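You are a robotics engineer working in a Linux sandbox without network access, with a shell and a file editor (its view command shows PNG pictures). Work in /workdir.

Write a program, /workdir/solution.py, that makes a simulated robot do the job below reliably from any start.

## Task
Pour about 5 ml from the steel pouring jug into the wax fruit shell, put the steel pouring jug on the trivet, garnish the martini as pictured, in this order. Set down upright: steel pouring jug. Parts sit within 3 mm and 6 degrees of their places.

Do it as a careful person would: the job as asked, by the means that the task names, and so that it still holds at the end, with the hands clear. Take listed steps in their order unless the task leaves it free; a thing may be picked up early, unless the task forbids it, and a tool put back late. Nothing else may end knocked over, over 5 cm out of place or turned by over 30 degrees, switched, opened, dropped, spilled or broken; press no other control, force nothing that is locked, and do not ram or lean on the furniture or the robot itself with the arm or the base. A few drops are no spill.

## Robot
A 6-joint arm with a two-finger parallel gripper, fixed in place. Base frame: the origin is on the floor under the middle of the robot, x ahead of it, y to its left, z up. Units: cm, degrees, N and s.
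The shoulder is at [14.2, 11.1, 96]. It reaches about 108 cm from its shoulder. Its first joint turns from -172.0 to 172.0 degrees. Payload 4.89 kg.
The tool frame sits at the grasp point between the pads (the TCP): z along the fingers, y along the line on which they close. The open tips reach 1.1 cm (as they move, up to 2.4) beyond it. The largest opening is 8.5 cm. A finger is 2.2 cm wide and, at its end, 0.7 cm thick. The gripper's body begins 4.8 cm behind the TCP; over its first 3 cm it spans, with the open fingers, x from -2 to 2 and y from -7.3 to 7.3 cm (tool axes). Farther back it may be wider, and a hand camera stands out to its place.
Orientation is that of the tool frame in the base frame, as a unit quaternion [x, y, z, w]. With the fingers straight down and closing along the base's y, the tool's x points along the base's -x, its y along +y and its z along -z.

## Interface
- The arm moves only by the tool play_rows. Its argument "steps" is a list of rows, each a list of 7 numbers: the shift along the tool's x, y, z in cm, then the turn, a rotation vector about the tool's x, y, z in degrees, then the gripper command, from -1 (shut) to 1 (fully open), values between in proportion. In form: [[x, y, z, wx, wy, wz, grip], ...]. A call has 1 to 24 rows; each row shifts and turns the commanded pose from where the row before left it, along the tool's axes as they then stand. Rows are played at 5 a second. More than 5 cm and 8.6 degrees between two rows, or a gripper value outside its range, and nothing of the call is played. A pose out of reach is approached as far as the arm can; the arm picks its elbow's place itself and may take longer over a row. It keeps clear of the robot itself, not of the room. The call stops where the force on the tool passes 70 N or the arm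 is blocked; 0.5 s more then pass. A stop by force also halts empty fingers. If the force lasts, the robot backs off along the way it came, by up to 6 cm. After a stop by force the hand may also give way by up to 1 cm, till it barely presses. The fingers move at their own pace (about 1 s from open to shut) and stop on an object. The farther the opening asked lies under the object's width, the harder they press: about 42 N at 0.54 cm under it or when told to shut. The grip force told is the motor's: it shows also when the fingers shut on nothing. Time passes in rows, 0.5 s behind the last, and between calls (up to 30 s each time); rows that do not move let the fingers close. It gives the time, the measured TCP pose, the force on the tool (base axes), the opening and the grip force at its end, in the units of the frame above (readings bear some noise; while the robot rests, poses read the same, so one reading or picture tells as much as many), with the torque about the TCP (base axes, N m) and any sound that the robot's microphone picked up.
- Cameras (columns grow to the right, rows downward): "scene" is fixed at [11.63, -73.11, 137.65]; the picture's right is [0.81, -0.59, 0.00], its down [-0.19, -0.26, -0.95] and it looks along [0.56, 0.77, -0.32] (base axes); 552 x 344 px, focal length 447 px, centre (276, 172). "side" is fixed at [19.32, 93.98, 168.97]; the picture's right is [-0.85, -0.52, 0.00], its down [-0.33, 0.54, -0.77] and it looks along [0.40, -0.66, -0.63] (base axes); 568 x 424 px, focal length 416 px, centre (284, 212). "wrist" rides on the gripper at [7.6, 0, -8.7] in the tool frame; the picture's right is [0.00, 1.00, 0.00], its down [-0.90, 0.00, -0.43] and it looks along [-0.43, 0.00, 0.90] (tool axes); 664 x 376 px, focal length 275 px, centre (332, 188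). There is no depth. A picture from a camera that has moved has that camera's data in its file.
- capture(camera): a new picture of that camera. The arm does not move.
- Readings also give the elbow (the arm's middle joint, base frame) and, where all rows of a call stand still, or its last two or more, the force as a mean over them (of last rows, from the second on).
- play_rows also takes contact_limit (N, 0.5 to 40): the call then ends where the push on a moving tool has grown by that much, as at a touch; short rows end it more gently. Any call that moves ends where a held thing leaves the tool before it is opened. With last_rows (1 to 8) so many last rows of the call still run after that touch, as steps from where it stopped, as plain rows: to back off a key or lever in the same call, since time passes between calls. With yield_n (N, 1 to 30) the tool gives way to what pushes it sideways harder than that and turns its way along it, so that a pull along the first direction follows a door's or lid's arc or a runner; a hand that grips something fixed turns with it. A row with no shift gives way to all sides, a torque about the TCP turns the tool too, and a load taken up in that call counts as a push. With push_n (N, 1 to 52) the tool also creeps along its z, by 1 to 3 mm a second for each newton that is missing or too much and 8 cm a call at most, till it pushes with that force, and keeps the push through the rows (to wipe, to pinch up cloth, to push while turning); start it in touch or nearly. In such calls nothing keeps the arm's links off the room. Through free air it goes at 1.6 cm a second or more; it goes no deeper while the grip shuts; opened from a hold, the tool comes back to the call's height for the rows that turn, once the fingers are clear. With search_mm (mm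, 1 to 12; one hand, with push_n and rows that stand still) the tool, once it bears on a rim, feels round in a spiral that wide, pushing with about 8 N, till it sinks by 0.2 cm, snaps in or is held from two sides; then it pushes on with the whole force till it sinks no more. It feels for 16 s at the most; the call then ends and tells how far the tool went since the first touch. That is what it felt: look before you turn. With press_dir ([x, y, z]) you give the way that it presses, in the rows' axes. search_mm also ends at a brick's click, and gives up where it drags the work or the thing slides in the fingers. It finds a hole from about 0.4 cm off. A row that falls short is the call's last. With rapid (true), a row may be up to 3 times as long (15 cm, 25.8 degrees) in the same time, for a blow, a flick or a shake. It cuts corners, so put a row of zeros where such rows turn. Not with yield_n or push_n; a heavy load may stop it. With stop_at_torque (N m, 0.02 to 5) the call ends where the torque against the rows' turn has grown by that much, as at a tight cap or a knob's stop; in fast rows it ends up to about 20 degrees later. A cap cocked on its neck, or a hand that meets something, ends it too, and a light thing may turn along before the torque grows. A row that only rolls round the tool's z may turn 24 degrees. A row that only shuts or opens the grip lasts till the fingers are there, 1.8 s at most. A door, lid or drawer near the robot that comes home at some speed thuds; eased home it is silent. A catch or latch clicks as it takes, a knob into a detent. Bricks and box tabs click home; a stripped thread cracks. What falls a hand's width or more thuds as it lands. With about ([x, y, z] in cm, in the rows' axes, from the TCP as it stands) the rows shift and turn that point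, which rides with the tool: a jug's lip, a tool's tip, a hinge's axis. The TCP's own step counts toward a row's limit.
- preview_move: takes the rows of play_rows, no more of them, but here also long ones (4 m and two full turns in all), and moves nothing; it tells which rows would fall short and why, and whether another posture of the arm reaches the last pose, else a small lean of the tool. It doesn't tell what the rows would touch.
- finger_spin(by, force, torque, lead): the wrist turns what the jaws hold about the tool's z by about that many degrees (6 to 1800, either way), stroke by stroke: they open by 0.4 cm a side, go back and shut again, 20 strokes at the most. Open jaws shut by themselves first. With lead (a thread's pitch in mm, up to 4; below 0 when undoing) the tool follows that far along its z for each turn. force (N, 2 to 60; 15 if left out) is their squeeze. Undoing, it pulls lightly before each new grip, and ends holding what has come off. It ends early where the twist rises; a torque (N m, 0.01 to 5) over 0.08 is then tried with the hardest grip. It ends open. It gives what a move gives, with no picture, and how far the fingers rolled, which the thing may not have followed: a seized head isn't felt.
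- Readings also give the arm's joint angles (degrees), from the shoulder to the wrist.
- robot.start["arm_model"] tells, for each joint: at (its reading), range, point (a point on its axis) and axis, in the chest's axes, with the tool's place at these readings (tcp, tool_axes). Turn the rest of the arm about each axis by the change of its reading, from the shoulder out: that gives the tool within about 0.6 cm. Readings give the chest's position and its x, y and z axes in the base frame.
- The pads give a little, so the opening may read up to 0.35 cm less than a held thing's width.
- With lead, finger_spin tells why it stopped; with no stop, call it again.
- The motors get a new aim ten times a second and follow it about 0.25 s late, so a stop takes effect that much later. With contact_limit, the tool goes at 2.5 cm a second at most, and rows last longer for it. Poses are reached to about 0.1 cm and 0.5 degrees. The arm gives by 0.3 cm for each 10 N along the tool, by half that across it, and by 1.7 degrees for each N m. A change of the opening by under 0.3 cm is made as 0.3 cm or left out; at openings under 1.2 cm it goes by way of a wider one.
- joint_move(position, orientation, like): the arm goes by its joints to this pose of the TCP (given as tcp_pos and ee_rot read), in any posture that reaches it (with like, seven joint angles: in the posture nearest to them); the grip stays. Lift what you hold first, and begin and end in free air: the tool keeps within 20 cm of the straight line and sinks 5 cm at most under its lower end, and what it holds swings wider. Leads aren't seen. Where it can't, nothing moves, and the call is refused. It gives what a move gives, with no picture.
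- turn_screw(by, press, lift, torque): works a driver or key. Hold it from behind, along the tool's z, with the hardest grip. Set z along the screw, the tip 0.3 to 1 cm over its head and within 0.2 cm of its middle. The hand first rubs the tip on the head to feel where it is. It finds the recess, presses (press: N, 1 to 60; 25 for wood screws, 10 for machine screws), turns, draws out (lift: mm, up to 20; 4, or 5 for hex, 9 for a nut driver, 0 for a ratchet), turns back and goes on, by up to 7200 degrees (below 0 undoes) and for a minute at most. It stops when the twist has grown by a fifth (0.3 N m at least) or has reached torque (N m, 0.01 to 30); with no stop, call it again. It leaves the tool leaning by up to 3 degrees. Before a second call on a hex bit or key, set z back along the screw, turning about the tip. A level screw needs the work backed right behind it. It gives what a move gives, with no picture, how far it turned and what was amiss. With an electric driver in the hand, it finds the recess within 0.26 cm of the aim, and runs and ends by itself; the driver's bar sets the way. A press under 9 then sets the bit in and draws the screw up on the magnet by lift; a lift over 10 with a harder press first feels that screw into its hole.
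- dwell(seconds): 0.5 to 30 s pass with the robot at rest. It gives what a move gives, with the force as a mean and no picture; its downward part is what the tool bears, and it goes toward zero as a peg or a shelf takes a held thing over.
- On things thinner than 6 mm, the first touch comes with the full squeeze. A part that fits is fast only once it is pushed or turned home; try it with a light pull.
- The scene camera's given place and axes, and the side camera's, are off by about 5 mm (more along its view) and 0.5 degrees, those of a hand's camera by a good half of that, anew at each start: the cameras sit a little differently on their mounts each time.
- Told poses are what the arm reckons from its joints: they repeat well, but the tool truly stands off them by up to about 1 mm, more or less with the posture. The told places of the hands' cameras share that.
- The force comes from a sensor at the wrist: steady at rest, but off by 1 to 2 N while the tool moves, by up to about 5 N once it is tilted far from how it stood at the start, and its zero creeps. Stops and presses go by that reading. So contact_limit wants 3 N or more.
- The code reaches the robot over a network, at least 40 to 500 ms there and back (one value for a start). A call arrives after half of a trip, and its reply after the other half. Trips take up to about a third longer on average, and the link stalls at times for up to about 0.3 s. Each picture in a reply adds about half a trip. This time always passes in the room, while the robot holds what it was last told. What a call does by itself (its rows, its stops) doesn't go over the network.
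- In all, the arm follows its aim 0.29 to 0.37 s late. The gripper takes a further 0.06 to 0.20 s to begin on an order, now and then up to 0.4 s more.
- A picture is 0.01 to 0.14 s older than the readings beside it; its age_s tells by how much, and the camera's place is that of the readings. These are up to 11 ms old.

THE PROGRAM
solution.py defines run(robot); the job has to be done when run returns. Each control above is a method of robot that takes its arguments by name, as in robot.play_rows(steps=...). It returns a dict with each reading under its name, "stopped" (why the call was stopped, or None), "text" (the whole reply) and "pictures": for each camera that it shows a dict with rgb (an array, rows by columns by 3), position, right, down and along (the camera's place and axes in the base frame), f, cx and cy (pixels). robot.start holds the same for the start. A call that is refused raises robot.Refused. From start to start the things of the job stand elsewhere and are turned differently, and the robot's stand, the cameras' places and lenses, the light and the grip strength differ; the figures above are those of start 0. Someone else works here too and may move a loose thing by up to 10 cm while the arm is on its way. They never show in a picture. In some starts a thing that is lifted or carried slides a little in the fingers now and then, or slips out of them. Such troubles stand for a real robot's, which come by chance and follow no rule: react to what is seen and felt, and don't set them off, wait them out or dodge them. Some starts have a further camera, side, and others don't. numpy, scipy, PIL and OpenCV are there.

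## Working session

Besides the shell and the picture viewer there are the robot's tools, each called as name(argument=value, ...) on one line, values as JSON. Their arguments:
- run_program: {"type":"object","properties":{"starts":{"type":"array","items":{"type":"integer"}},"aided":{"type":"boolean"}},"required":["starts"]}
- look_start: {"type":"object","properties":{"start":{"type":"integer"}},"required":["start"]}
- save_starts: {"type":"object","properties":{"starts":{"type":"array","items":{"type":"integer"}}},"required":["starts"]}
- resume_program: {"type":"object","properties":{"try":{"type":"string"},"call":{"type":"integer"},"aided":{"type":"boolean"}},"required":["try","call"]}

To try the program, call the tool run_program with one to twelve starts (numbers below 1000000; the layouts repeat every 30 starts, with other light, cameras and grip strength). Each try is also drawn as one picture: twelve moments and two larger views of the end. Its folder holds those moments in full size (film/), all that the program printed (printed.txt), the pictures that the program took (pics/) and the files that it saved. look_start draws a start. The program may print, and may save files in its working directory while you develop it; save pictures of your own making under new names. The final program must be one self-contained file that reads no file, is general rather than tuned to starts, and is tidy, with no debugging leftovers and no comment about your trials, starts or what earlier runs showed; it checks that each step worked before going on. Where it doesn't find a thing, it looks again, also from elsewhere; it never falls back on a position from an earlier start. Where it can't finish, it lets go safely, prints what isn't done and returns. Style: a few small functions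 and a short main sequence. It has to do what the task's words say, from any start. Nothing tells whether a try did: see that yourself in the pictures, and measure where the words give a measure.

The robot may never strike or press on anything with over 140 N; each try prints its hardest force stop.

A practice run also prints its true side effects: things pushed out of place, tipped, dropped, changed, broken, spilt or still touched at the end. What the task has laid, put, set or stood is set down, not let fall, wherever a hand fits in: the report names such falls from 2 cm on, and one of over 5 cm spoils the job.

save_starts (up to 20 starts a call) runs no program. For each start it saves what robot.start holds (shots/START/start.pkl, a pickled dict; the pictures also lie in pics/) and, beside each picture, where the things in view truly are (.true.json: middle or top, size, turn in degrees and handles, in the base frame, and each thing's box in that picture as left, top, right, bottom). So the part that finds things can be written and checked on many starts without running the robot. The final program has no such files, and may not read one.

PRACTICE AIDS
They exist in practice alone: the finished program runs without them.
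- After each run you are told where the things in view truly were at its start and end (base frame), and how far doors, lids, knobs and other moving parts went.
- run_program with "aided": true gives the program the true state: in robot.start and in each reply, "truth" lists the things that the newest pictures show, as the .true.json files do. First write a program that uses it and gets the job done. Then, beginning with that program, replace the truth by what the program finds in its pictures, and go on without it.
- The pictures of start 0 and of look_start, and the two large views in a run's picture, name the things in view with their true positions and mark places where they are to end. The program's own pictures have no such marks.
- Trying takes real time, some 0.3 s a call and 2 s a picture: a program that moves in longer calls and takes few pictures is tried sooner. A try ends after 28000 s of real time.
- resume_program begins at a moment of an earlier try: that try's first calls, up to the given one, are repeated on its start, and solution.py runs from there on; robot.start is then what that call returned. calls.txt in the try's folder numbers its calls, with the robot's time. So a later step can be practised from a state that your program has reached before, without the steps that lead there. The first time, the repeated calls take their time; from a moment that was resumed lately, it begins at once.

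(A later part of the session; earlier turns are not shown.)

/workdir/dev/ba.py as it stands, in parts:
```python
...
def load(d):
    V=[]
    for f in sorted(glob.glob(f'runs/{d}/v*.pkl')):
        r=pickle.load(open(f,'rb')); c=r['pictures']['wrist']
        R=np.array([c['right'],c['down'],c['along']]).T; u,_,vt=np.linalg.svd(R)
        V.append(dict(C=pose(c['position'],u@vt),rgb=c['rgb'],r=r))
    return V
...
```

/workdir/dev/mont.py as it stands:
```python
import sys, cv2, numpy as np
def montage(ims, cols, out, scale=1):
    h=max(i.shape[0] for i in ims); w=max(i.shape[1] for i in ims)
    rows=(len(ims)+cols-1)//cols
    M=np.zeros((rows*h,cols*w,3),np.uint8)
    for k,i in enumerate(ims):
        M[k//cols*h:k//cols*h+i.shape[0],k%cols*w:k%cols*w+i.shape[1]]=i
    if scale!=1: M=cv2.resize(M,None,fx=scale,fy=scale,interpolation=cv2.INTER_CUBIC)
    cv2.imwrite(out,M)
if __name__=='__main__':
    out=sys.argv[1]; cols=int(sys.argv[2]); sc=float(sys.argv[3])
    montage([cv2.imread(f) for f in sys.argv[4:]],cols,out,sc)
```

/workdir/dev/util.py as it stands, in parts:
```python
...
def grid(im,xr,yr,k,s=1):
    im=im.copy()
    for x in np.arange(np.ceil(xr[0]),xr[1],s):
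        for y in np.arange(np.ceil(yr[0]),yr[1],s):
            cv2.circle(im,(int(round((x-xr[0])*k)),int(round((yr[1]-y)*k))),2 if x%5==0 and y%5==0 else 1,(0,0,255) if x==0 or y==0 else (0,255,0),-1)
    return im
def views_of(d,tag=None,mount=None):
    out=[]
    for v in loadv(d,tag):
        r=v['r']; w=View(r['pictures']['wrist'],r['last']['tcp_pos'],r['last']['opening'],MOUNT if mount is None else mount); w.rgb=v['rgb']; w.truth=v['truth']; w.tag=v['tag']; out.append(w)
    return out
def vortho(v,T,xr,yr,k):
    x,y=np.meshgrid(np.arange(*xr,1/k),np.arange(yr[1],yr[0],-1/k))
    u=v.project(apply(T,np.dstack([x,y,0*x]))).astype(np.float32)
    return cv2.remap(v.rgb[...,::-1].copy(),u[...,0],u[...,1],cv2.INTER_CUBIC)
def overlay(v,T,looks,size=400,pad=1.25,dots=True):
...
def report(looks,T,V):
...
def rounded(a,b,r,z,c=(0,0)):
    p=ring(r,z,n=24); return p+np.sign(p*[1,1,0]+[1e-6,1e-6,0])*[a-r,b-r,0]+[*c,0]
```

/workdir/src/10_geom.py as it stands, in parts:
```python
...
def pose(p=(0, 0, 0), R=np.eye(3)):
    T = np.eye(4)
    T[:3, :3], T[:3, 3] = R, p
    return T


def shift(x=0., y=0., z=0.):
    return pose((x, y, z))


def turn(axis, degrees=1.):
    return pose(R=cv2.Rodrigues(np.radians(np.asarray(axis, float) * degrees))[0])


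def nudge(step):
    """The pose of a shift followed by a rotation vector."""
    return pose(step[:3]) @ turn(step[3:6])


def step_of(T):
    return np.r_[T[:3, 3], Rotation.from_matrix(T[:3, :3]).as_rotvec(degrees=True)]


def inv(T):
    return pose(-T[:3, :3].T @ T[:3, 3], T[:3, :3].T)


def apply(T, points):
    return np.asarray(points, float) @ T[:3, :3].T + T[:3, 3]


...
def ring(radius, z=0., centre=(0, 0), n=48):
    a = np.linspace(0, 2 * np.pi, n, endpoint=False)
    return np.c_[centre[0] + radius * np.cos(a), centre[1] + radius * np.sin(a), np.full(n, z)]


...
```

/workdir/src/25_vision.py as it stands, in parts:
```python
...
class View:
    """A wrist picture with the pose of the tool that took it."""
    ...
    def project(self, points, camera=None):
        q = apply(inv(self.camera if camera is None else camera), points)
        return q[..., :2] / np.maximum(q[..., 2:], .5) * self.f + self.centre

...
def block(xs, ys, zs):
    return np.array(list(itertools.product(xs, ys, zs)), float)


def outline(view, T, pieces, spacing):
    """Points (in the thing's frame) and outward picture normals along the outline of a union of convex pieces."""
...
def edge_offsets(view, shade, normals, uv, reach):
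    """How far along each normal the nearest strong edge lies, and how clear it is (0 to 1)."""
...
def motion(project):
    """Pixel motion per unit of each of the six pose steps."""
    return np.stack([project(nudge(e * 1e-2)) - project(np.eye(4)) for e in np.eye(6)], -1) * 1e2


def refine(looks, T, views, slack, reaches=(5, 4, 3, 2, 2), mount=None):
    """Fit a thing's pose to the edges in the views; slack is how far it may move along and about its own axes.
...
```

View /workdir/dev/m.png

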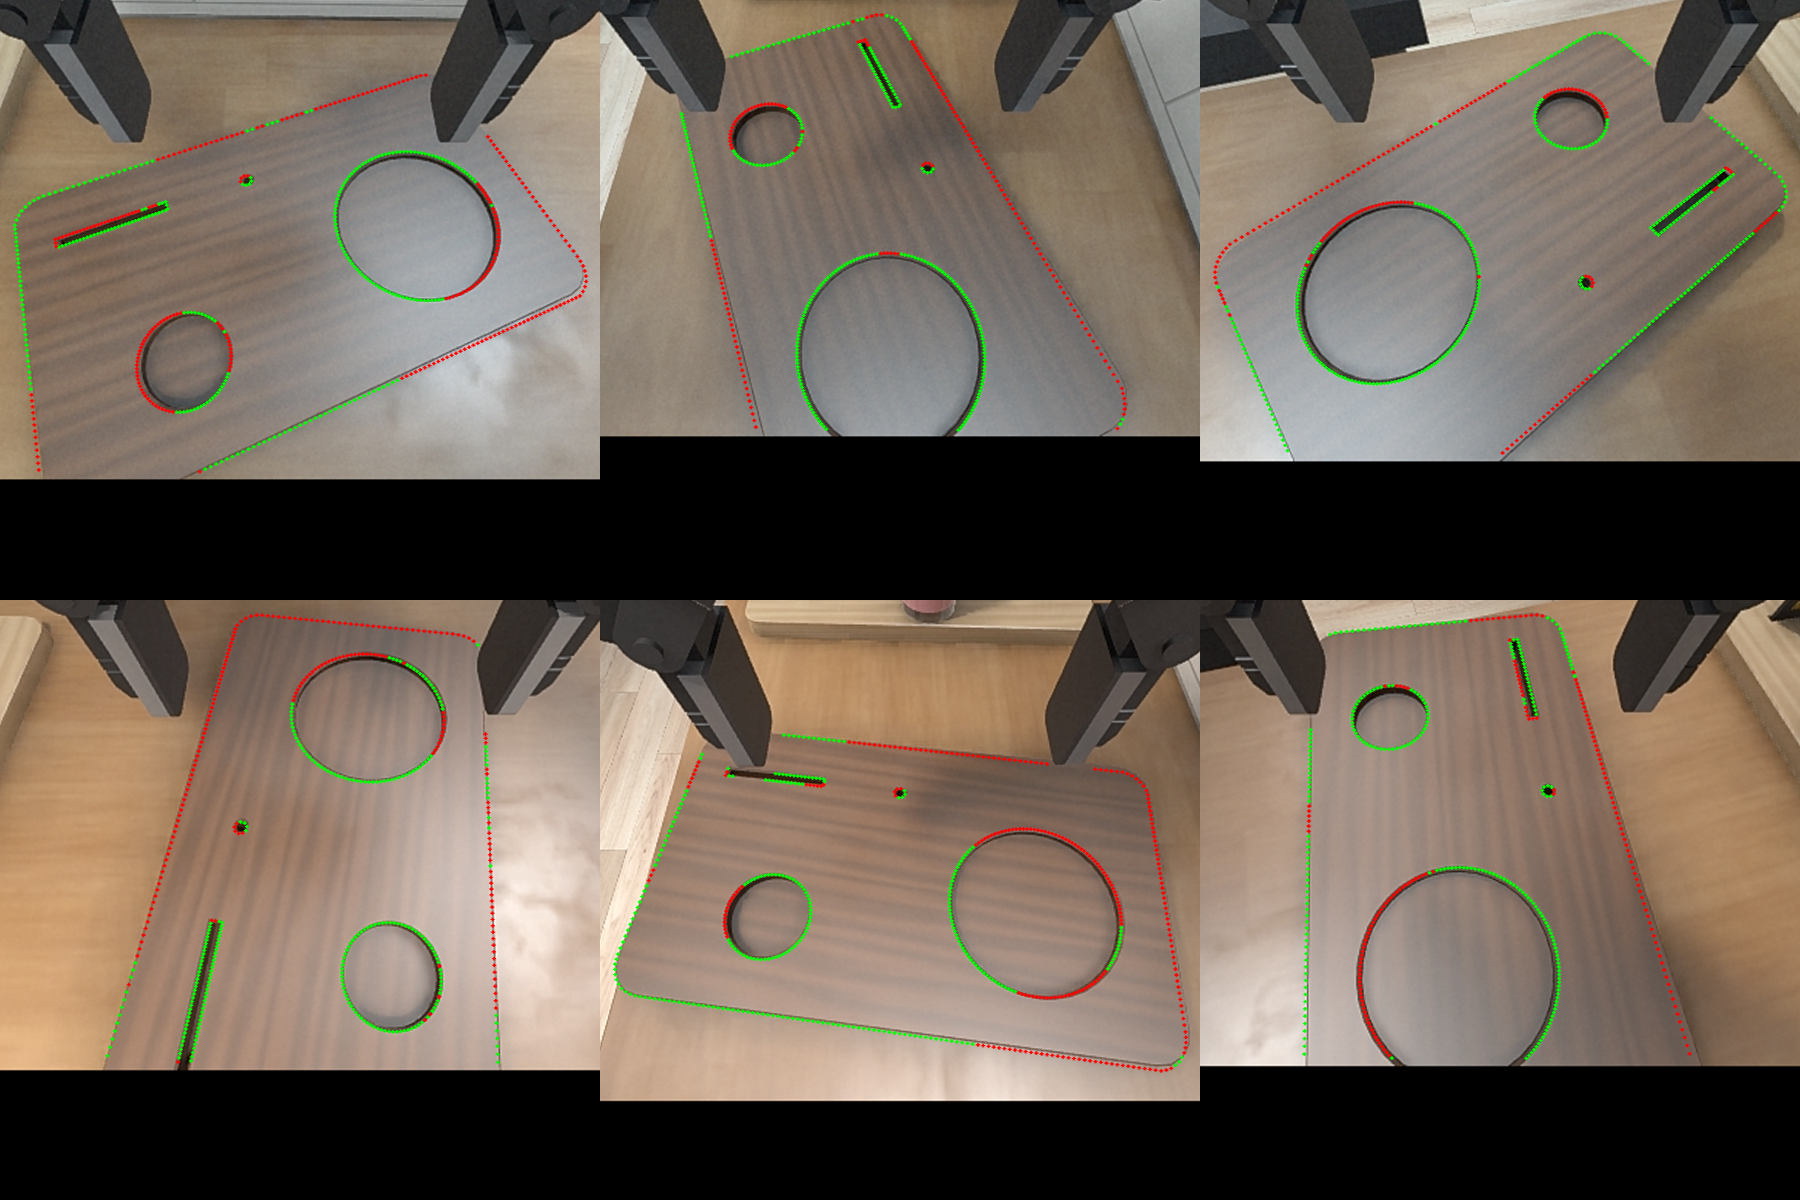

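View /workdir/start0/pics/000_side.png

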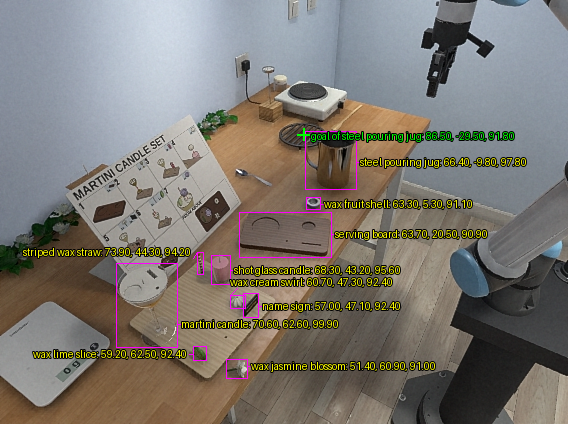

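```bash
cd /workdir && cat > dev/m2.py <<'E'
exec(open('dev/util.py').read())
mounts=pickle.load(open('dev/mounts.pkl','rb'))
ims=[]
for d in ['007_start24','007_start19']:
    V=views_of(d,'martini candle',mounts[d]); t=V[0].truth['martini candle']; print(t,len(V))
    c=np.array(t['centre'])+[0,.11,0]
    T=pose([c[0],c[1],91.4])@turn(Z,t['yaw'])
    for v in V[:4]:
        im=vortho(v,T@shift(z=14.2),(-5.5,5.5),(-5.5,5.5),40); ims.append(grid(im,(-5.5,5.5),(-5.5,5.5),40))
montage(ims,4,'dev/m.png')
E
python dev/m2.py
```

```text
{'name': 'martini candle', 'centre': [55.4, 44.9, 99.9], 'size': [9.7, 9.6, 17.1], 'yaw': 81.0, 'tilt': 0, 'foot_top_z': [91.4, 108.5]} 4
{'name': 'martini candle', 'centre': [61.0, 55.3, 99.9], 'size': [9.7, 9.6, 17.1], 'yaw': -81.0, 'tilt': 0, 'foot_top_z': [91.4, 108.5]} 4
```

View /workdir/dev/m.png

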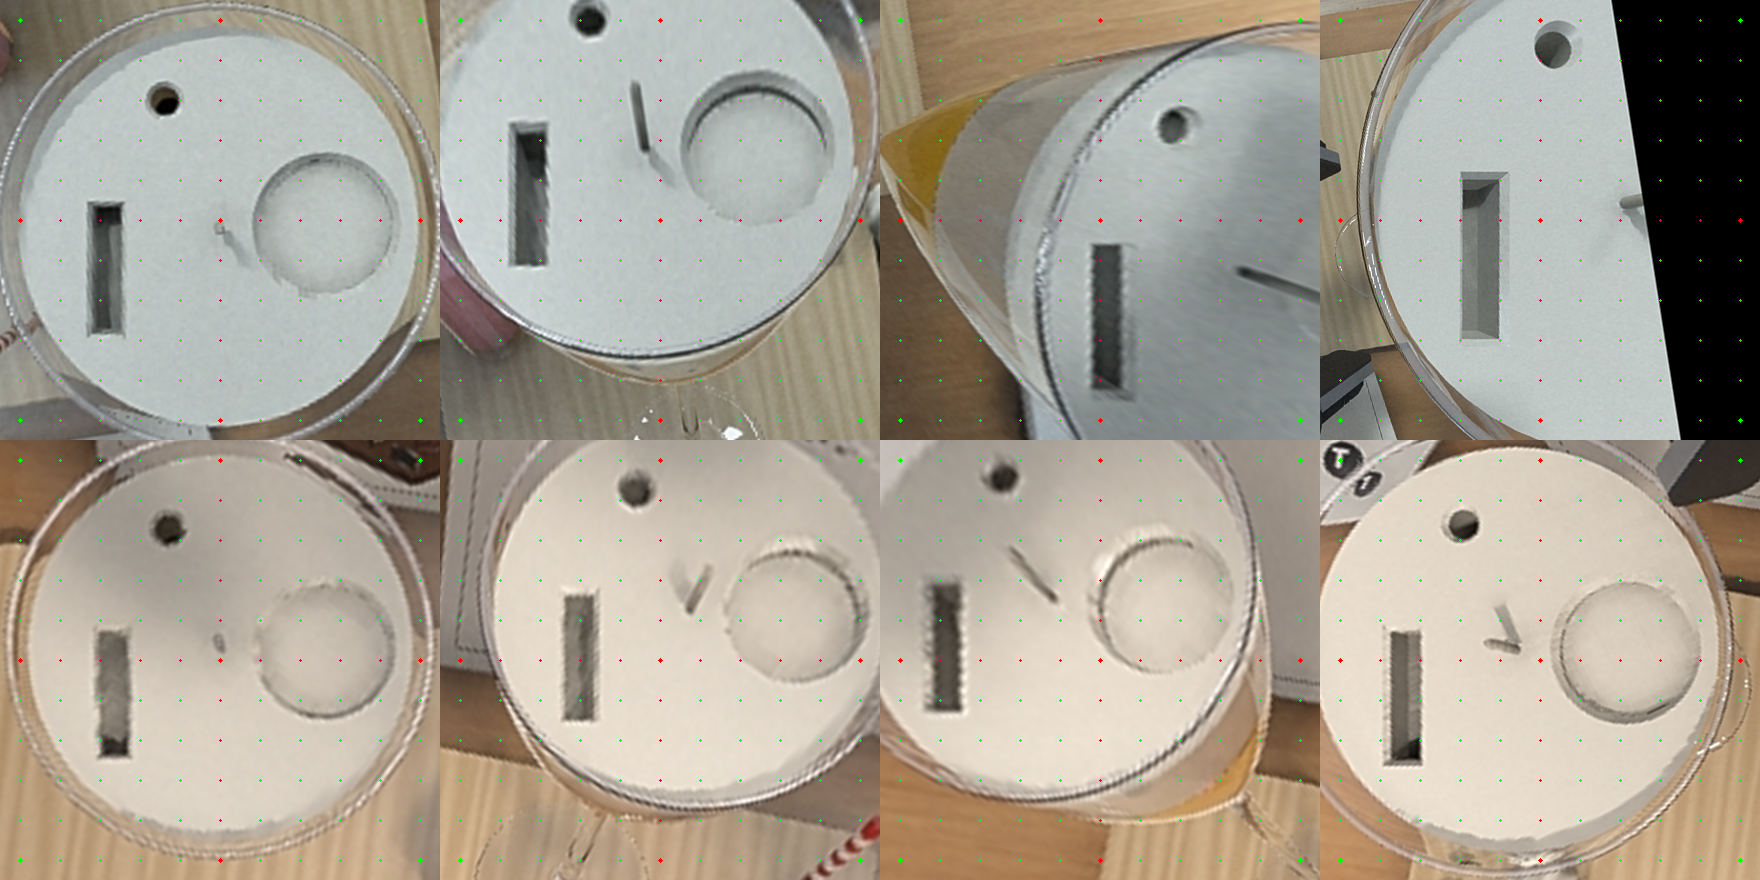

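```bash
cd /workdir && cat > dev/m2.py <<'E'
exec(open('dev/util.py').read())
mounts=pickle.load(open('dev/mounts.pkl','rb'))
ims=[]
H=16.1
MART=[('light',[ring(4.25,H)]),('dark',[block((-2.9,-2.1),(-2.4,.4),[H])]),('dark',[ring(.4,H,(-1.2,2.65))]),('±dark',[ring(1.6,H,(2.3,0))])]
for d in ['007_start24','007_start19']:
    V=views_of(d,'martini candle',mounts[d]); t=V[0].truth['martini candle']
    c=np.array(t['centre'])+[0,.11,0]
    T=pose([c[0],c[1],91.4])@turn(Z,t['yaw'])
    T1,s,_=refine(MART,T,V,[1,1,1,0,0,3],(8,6,4,3,2,2)); print(step_of(inv(T)@T1),s)
    report(MART,T1,V)
    for v in V[:4]:
        im=vortho(v,T1@shift(z=H),(-5.5,5.5),(-5.5,5.5),40); ims.append(grid(im,(-5.5,5.5),(-5.5,5.5),40))
montage(ims,4,'dev/m.png')
E
python dev/m2.py
```

```text
[ 0.102 -0.021 -0.049  0.     0.     0.006] 0.27988723
    light at [-0.  -0.  16.1] shift [ 0.011 -0.016 -0.001] grow 0.022 support 0.30 rms 0.34
    dark at [-2.5 -1.  16.1] shift [-0.037 -0.002  0.034] grow -0.011 support 0.27 rms 0.17
    dark at [-1.2   2.65 16.1 ] shift [-0.068  0.056 -0.059] grow -0.071 support 0.16 rms 0.32
    ±dark at [ 2.3  0.  16.1] shift [-0.065 -0.019 -0.071] grow 0.053 support 0.45 rms 0.16
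[ 0.143 -0.07  -0.007  0.    -0.    -1.19 ] 0.25152895
    light at [-0.  -0.  16.1] shift [ 0.039  0.086 -0.05 ] grow 0.092 support 0.37 rms 0.28
    dark at [-2.5 -1.  16.1] shift [-0.039 -0.1   -0.048] grow -0.043 support 0.50 rms 0.25
    dark at [-1.2   2.65 16.1 ] shift [-0.09   0.182 -0.272] grow -0.066 support 0.51 rms 0.18
    ±dark at [ 2.3  0.  16.1] shift [ 0.056  0.013 -0.168] grow -0.003 support 0.39 rms 0.30
```

View /workdir/dev/m.png

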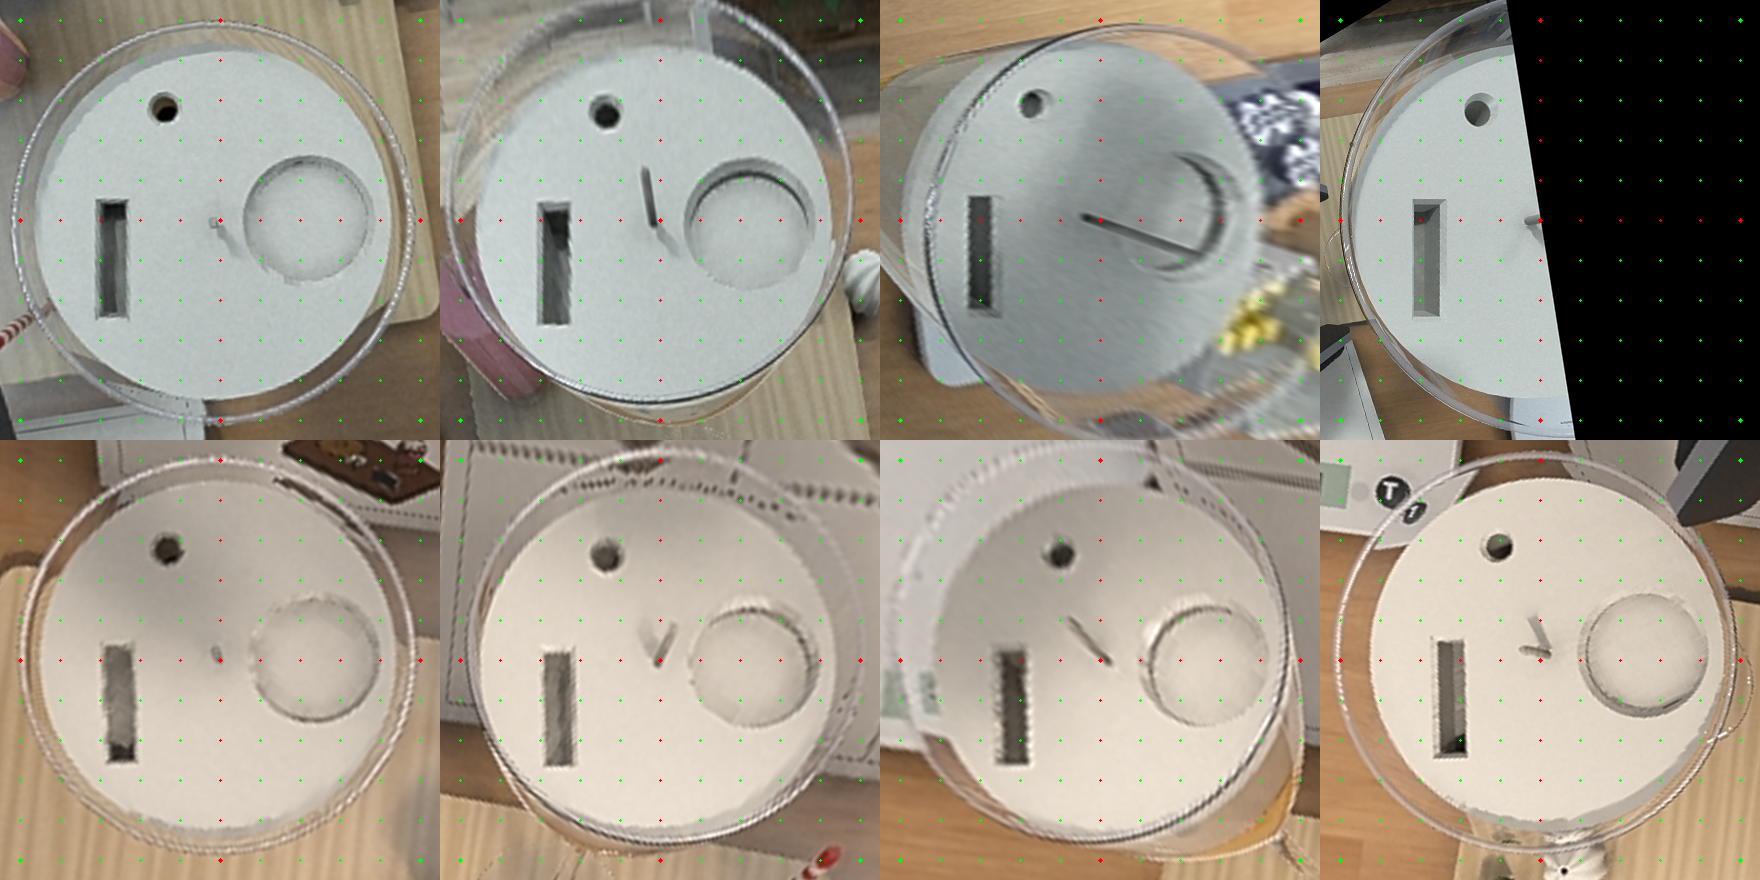

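```bash
cd /workdir && cat >> dev/util.py <<'E'
def fitmodel(make,par,sets,slack,reaches=(6,5,4,3,3,2,2,2),pr=.3,fixed=()):
    """make(**par)->looks; sets: list of [T,views]; optimises par and poses (pieces keep vertex identity)"""
    names=[k for k in par if k not in fixed]; par=dict(par); p0=dict(par); T0=[s[0] for s in sets]
    for reach in reaches:
        L=make(**par); Ld=[make(**{**par,k:par[k]+.01}) for k in names]
        A=[];b=[];w=[]; n=len(names)+6*len(sets)
        for si,(T,V) in enumerate(sets):
            for v in V:
                for li,(sh,ps) in enumerate(L):
                    p,nr,uv=outline(v,T,ps,2.5)
                    if len(p)<3: continue
                    allp=np.vstack(ps); D=cdist(p,allp); idx=np.argsort(D,1)[:,:2]; wd=1/(np.take_along_axis(D,idx,1)+1e-6); wd/=wd.sum(1,keepdims=True)
                    J=np.zeros((len(p),n))
                    for j,l2 in enumerate(Ld):
                        dp=((np.vstack(l2[li][1])-allp)[idx]*wd[...,None]).sum(1)
                        J[:,j]=np.sum(nr*(v.project(apply(T,p+dp))-uv),1)*100
                    J[:,len(names)+6*si:len(names)+6*si+6]=np.einsum('nk,nkj->nj',nr,motion(lambda D:v.project(apply(T@D,p))))
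                    o,cl=edge_offsets(v,sh,nr,uv,reach); A.append(J);b.append(o);w.append(cl)
        A,b,w=map(np.concatenate,(A,b,w)); sl=[slack]*len(sets) if np.ndim(slack)==1 else slack
        prior=1/np.maximum(np.r_[[pr]*len(names),np.ravel(sl)],1e-4)**2
        sofar=np.r_[[par[k]-p0[k] for k in names],np.ravel([step_of(inv(a)@s[0]) for a,s in zip(T0,sets)])]; x=np.zeros(n)
        for s in reach*np.array([.8,.6,.4,.3,.3]):
            W=w/(1+((b-A@x)/s)**2)**2; x=np.linalg.solve(A.T*W@A+np.diag(prior),A.T@(W*b)-prior*sofar)
        for j,k in enumerate(names): par[k]+=x[j]
        for si,s in enumerate(sets): s[0]=s[0]@nudge(x[len(names)+6*si:][:6])
    print({k:round(float(v),3) for k,v in par.items()},'support %.2f'%np.mean(w*(abs(b-A@x)<1)))
    for a,s in zip(T0,sets): print('   ',step_of(inv(a)@s[0]))
    return par
def BOARD_(bx=-6,by=1,br=3.9,sx=6,sy=3,sr=1.93,hx=.9,hy=-4.1,hr=.25,lx=7.6,ly=-4.2,ll=2.63,lw=.21):
    return [('±brown',[rounded(12,7,1.5,1.8)]),('dark',[ring(br,1.8,(bx,by))]),('dark',[ring(sr,1.8,(sx,sy))]),('dark',[ring(hr,1.8,(hx,hy))]),('dark',[block((lx-ll,lx+ll),(ly-lw,ly+lw),[1.8])])]
E
cat > dev/m2.py <<'E'
exec(open('dev/util.py').read())
mounts=pickle.load(open('dev/mounts.pkl','rb'))
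ims=[]
def MART(H,R,lx,ly,lw,ll,hx,hy,hr,rx,ry,rr):
    return [('light',[ring(R,H)]),('dark',[block((lx-lw,lx+lw),(ly-ll,ly+ll),[H])]),('dark',[ring(hr,H,(hx,hy))]),('±dark',[ring(rr,H,(rx,ry))])]
par=dict(H=16.,R=4.38,lx=-2.55,ly=-.9,lw=.38,ll=1.45,hx=-1.25,hy=2.87,hr=.36,rx=2.35,ry=0,rr=1.6)
S=[]
for d in ['007_start24','007_start19']:
    V=views_of(d,'martini candle',mounts[d]); t=V[0].truth['martini candle']
    c=np.array(t['centre'])+[0,.11,0]
    S.append([pose([c[0],c[1],91.4])@turn(Z,t['yaw']),V])
for s in S: fitmodel(MART,par,[list(s)],[.5,.5,0,0,0,.03])
par=fitmodel(MART,par,S,[.5,.5,0,0,0,.03])
for T,V in S: ims+=[overlay(v,T,MART(**par),450,1.15) for v in V]
montage(ims,4,'dev/m.png')
E
python dev/m2.py
```

```text
{'H': 15.982, 'R': 4.504, 'lx': -2.501, 'ly': -0.93, 'lw': 0.42, 'll': 1.492, 'hx': -1.201, 'hy': 2.828, 'hr': 0.432, 'rx': 2.382, 'ry': 0.046, 'rr': 1.588} support 0.63
    [-0.11  -0.022 -0.    -0.    -0.    -0.003]
{'H': 15.729, 'R': 4.558, 'lx': -2.477, 'ly': -1.045, 'lw': 0.336, 'll': 1.441, 'hx': -1.172, 'hy': 2.808, 'hr': 0.329, 'rx': 2.486, 'ry': -0.079, 'rr': 1.604} support 0.68
    [ 0.135  0.098 -0.    -0.     0.    -0.   ]
{'H': 15.834, 'R': 4.523, 'lx': -2.527, 'ly': -0.916, 'lw': 0.339, 'll': 1.541, 'hx': -1.193, 'hy': 2.869, 'hr': 0.334, 'rx': 2.357, 'ry': -0.041, 'rr': 1.609} support 0.57
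    [-0.071 -0.029  0.    -0.     0.    -0.003]
    [ 0.186  0.079 -0.     0.     0.    -0.001]
```

View /workdir/dev/m.png

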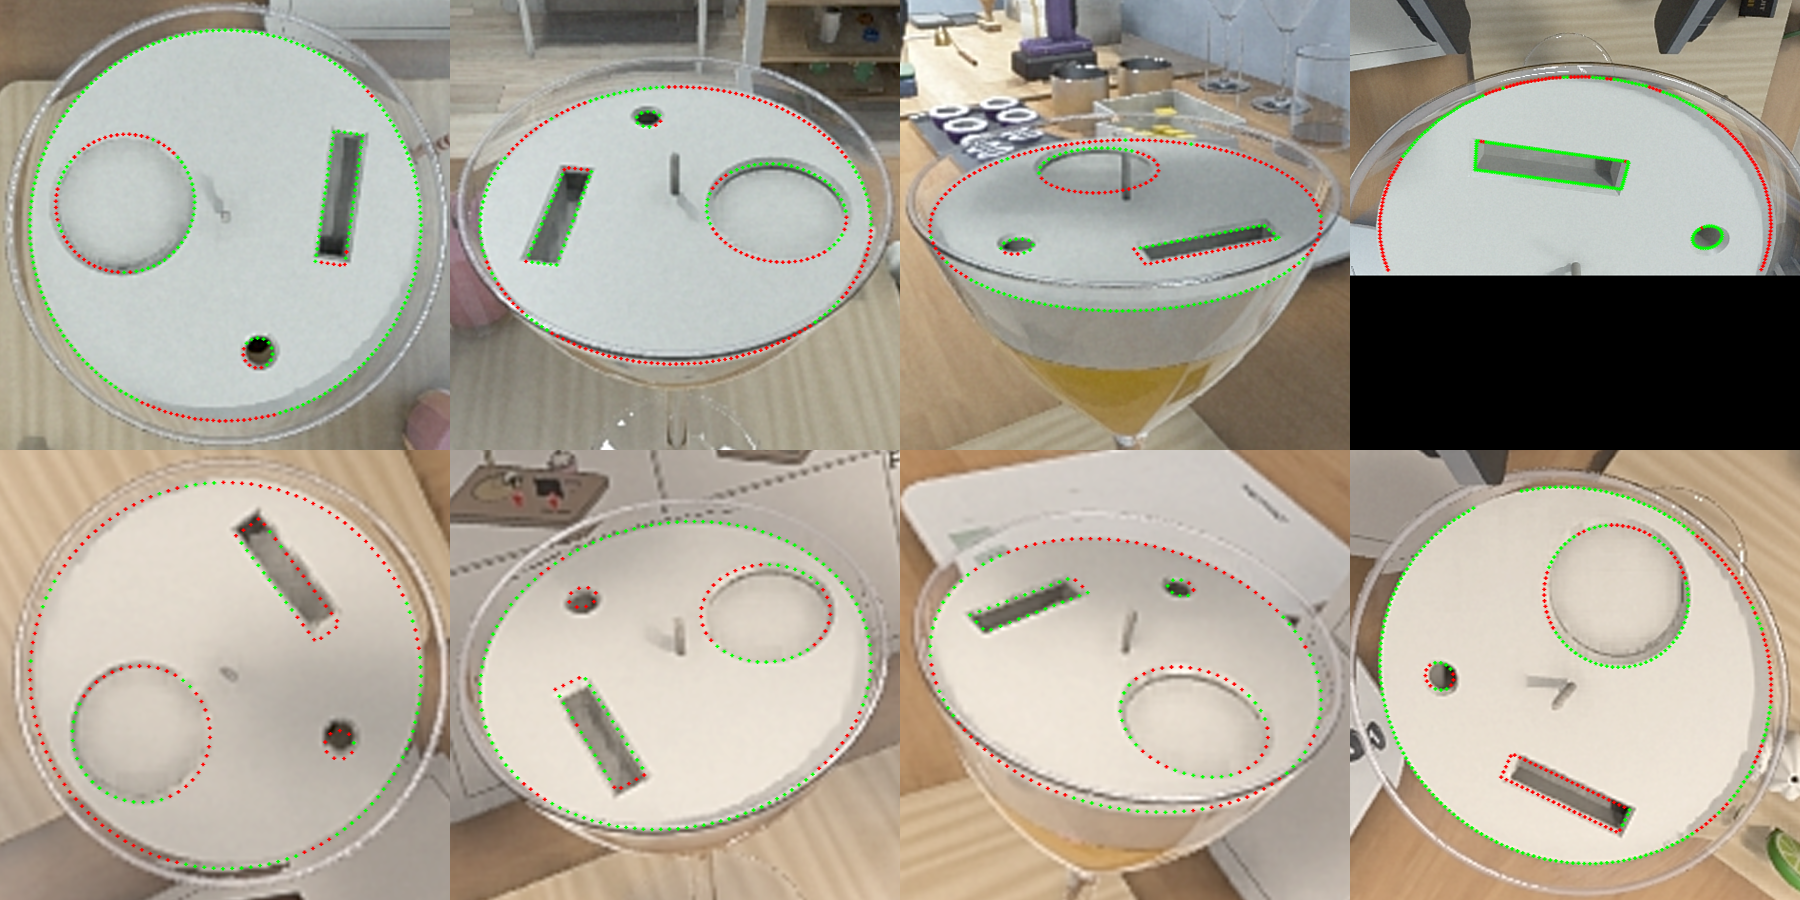

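```bash
cd /workdir && cat > dev/m3.py <<'E'
exec(open('dev/util.py').read())
def start_view(s):
    r=pickle.load(open(f'shots/{s}/start.pkl','rb')); v=View(r['pictures']['wrist'],r['tcp_pos'],r['opening'],MOUNT); v.rgb=r['pictures']['wrist']['rgb']; v.op=r['opening']; return v
ims=[]
for s in (0,1,2):
    v=start_view(s); print(v.op,v.f,v.centre)
    im=v.rgb[...,::-1][0:150,170:500]; im=(255*(im/255)**.6).astype(np.uint8); ims.append(cv2.resize(im,None,fx=3,fy=3,interpolation=cv2.INTER_CUBIC))
v=views_of('007_start19','serving board')[0]
im=v.rgb[...,::-1][0:150,170:500]; im=(255*(im/255)**.6).astype(np.uint8); ims.append(cv2.resize(im,None,fx=3,fy=3,interpolation=cv2.INTER_CUBIC))
montage(ims,2,'dev/m.png')
E
python dev/m3.py
```

```text
8.51 275.0 [331.5 187.5]
8.53 275.0 [331.5 187.5]
8.52 275.0 [331.5 187.5]
```

View /workdir/dev/m.png

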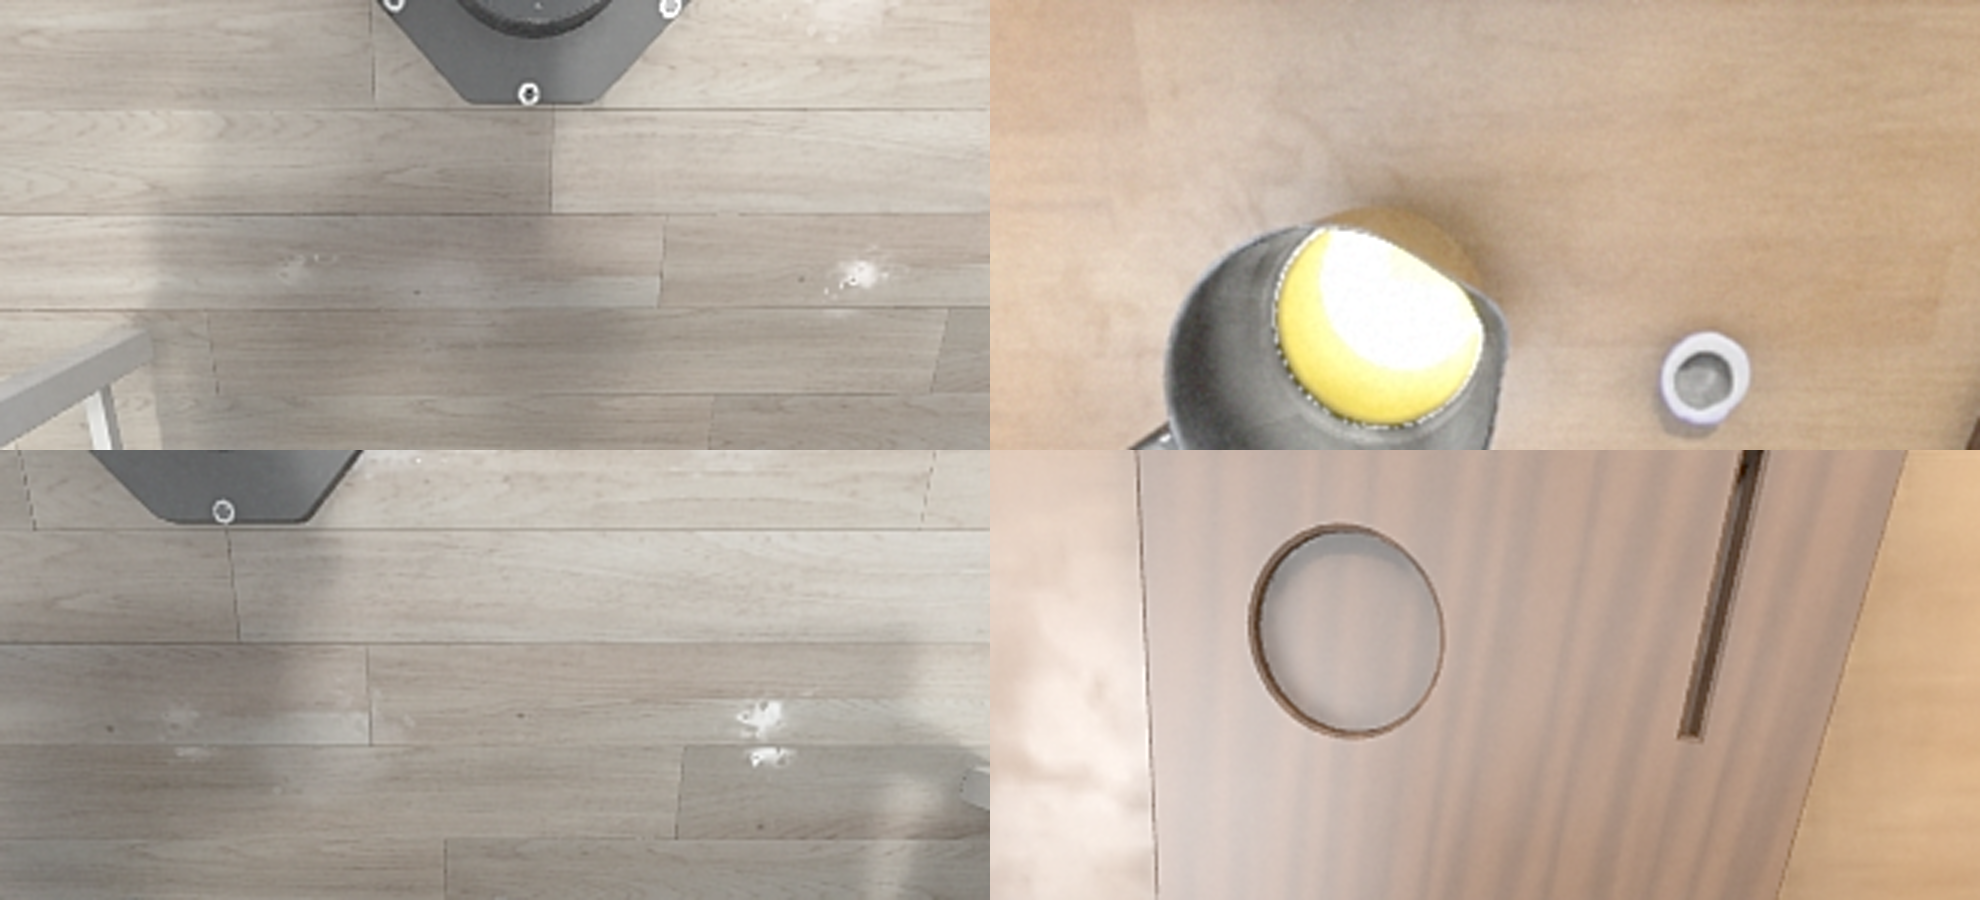

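```bash
cd /workdir && sed -i 's/\[0:150,170:500\]/[226:376,170:500]/g' dev/m3.py && python dev/m3.py && python -c "
import cv2; i=cv2.imread('dev/m.png'); cv2.imwrite('dev/m.png',cv2.resize(i,None,fx=.8,fy=.8,interpolation=cv2.INTER_AREA))"
```

```text
8.51 275.0 [331.5 187.5]
8.53 275.0 [331.5 187.5]
8.52 275.0 [331.5 187.5]
```

View /workdir/dev/m.png

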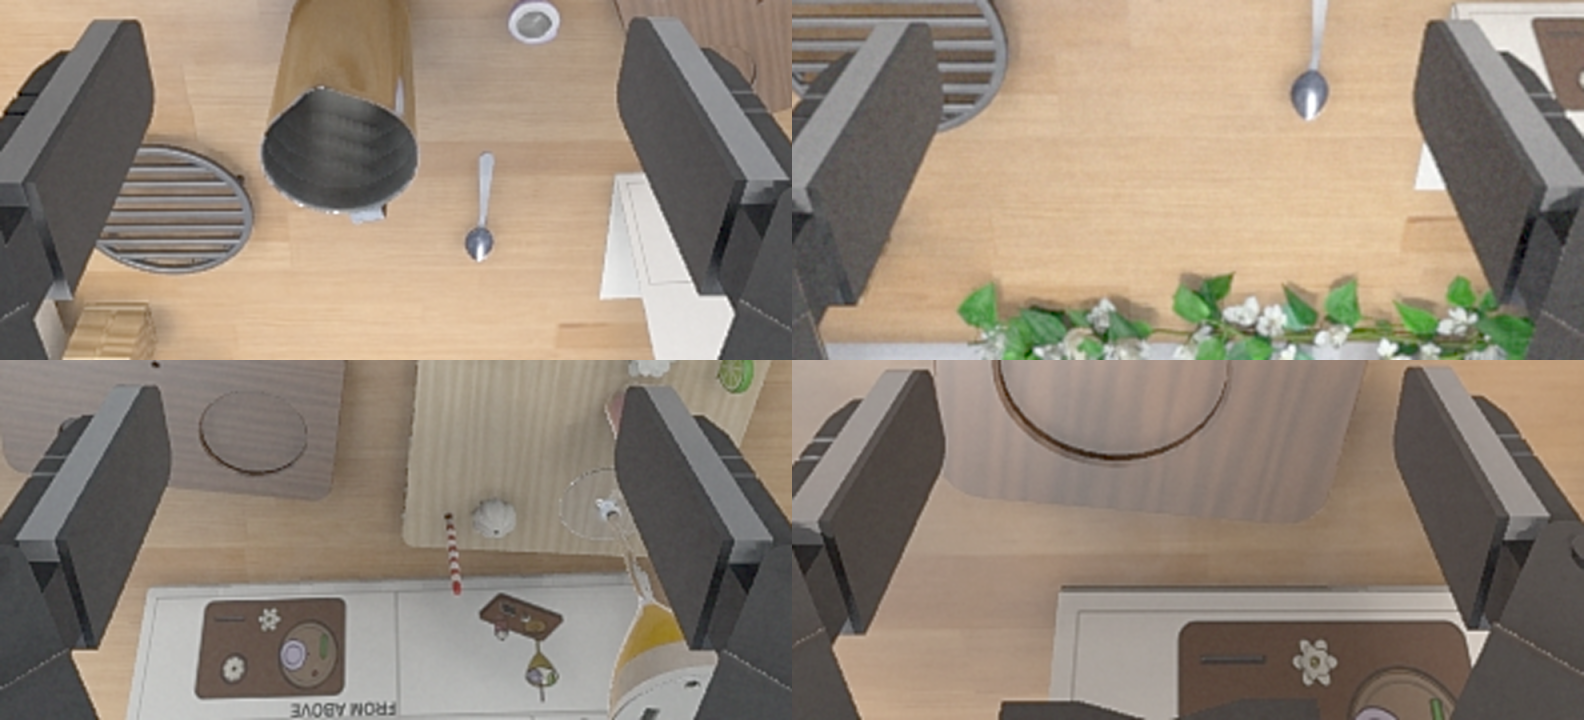

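```bash
cd /workdir && cat > dev/m3.py <<'E'
exec(open('dev/util.py').read())
def start_view(s):
    r=pickle.load(open(f'shots/{s}/start.pkl','rb')); v=View(r['pictures']['wrist'],r['tcp_pos'],r['opening'],MOUNT); v.rgb=r['pictures']['wrist']['rgb']; v.op=r['opening']; v.free[:]=1; return v
def PADS(w,tip,back,y,r):
    a=np.linspace(0,np.pi/2,6); c=np.c_[w-r+r*np.cos(a),np.full(6,y),tip-r+r*np.sin(a)]
    side=np.linspace([w,y,back],[w,y,tip-r],6)[:-1]
    c=np.vstack([c,side]); p=np.vstack([c,c*[-1,1,1]])
    return [('dark',[p,p*[1,-1,1]])]
par=dict(w=1.1,tip=1.1,back=-2.65,y=4.25,r=.3)
S=[[v.tool,[v]] for v in map(start_view,range(30))]
for s in S: s[0]=refine(PADS(**par),s[0],s[1],[.3,.3,.3,.3,.3,.3],(12,10,8,6,4,3))[0]
import io,contextlib
b=io.StringIO()
with contextlib.redirect_stdout(b): par=fitmodel(PADS,par,S,[.2,.2,.2,.3,.3,.3],(3,3,2,2,2),fixed=['y'])
print(b.getvalue().split('\n')[0])
D=np.array([step_of(inv(s[1][0].tool)@s[0]) for s in S]); print(D.mean(0),D.std(0)); print(D[[19,24]])
montage([overlay(s[1][0],s[0],PADS(**par),800,1.05)[230:580] for s in S[:4]],2,'dev/m.png')
E
python dev/m3.py
```

```text
{'w': 1.189, 'tip': 1.244, 'back': -2.654, 'y': 4.25, 'r': 0.496} support 0.88
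[ 0.138 -0.031 -0.24   0.003 -0.093 -0.005] [0.237 0.175 0.281 0.147 0.09  0.138]
[[ 0.171 -0.209  0.01   0.236 -0.058 -0.21 ]
 [ 0.279  0.142 -0.394 -0.157 -0.017 -0.14 ]]
```

View /workdir/dev/m.png

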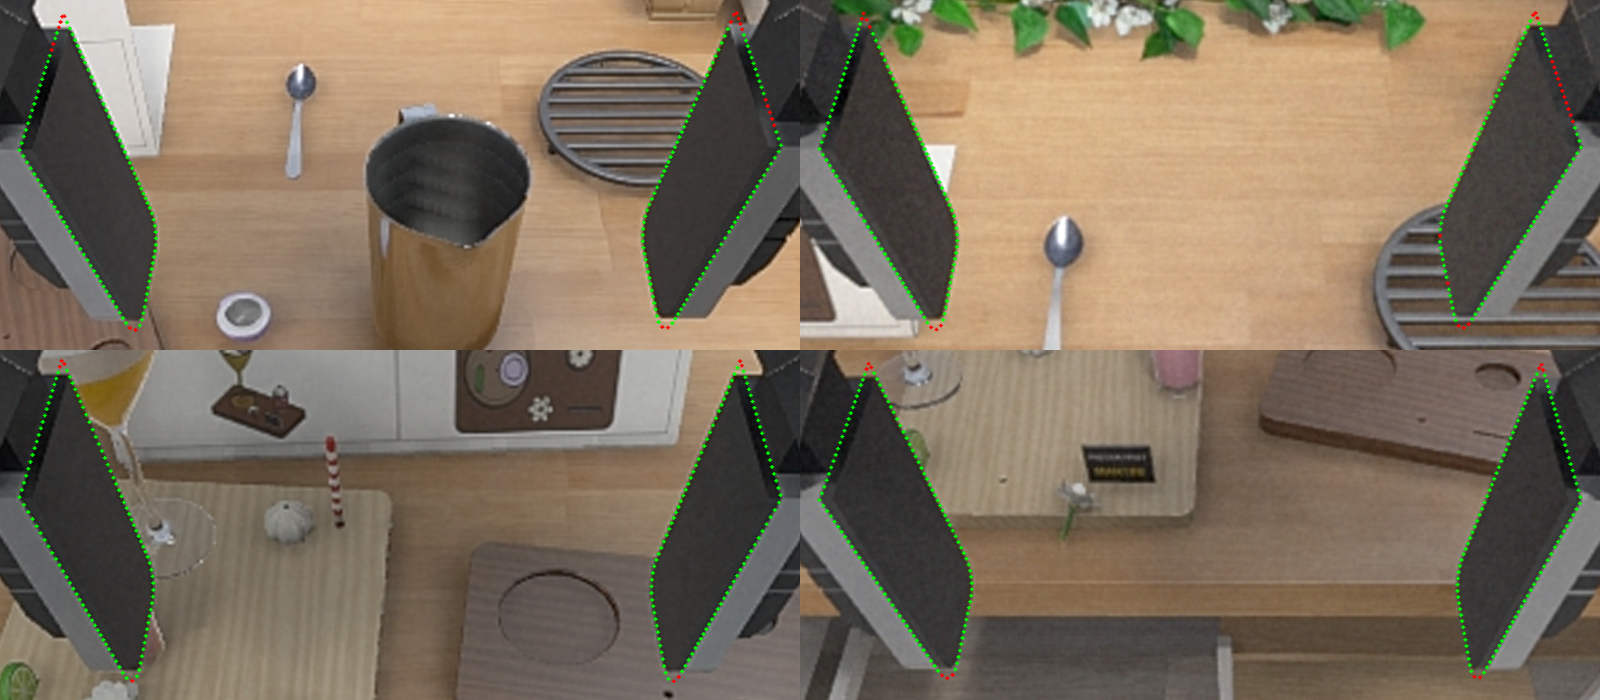

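```bash
cd /workdir && cat > dev/m3.py <<'E'
exec(open('dev/util.py').read())
def start_view(s):
    r=pickle.load(open(f'shots/{s}/start.pkl','rb')); v=View(r['pictures']['wrist'],r['tcp_pos'],r['opening'],MOUNT); v.rgb=r['pictures']['wrist']['rgb']; v.op=r['opening']; v.free[:]=1; v.free[312:]=0; return v
def PADS(w,tip,y,t,cx,cz,back=-2.6):
    c=np.vstack([np.linspace([w,y,back],[w,y,tip-cz],8),[[w-cx,y,tip]]]); p=np.vstack([c,c*[-1,1,1]]); p=np.vstack([p,p+[0,t,0]])
    return [('dark',[p,p*[1,-1,1]])]
par=dict(w=1.1,tip=1.1,y=4.25,t=.1,cx=.4,cz=.4)
S=[[v.tool,[v]] for v in map(start_view,range(30))]
import io,contextlib
for it in range(3):
    for s in S: s[0]=refine(PADS(**par),s[1][0].tool,s[1],[.3,.3,.3,.2,.2,.2],(12,10,8,6,4,3))[0]
    b=io.StringIO()
    with contextlib.redirect_stdout(b): par=fitmodel(PADS,par,S,[.1,.1,.1,.1,.1,.1],(3,2,2,2),fixed=['y'])
    print(b.getvalue().split('\n')[0])
    D=np.array([step_of(inv(s[1][0].tool)@s[0]) for s in S]); print(D.mean(0),D.std(0)); print(D[[19,24]])
montage([overlay(s[1][0],s[0],PADS(**par),800,1.05)[350:580] for s in S[:4]],2,'dev/m.png')
E
python dev/m3.py
```

```text
{'w': 1.111, 'tip': 1.154, 'y': 4.25, 't': 0.107, 'cx': 0.347, 'cz': 0.397} support 0.97
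[ 0.093 -0.046 -0.152 -0.005 -0.034  0.001] [0.222 0.194 0.28  0.139 0.036 0.078]
[[ 0.095 -0.209  0.115  0.142 -0.006 -0.095]
 [ 0.203  0.147 -0.305 -0.087 -0.041 -0.016]]
{'w': 1.112, 'tip': 1.157, 'y': 4.25, 't': 0.106, 'cx': 0.333, 'cz': 0.409} support 0.98
[ 0.088 -0.044 -0.15  -0.004 -0.022 -0.002] [0.23  0.197 0.29  0.141 0.034 0.101]
[[ 0.096 -0.213  0.11   0.207 -0.007 -0.235]
 [ 0.204  0.146 -0.308 -0.103 -0.004 -0.052]]
{'w': 1.112, 'tip': 1.156, 'y': 4.25, 't': 0.106, 'cx': 0.326, 'cz': 0.411} support 0.98
[ 0.088 -0.044 -0.151 -0.003 -0.02  -0.003] [0.23  0.197 0.29  0.141 0.037 0.105]
[[ 0.095 -0.213  0.11   0.209 -0.003 -0.238]
 [ 0.204  0.145 -0.308 -0.106  0.    -0.06 ]]
```

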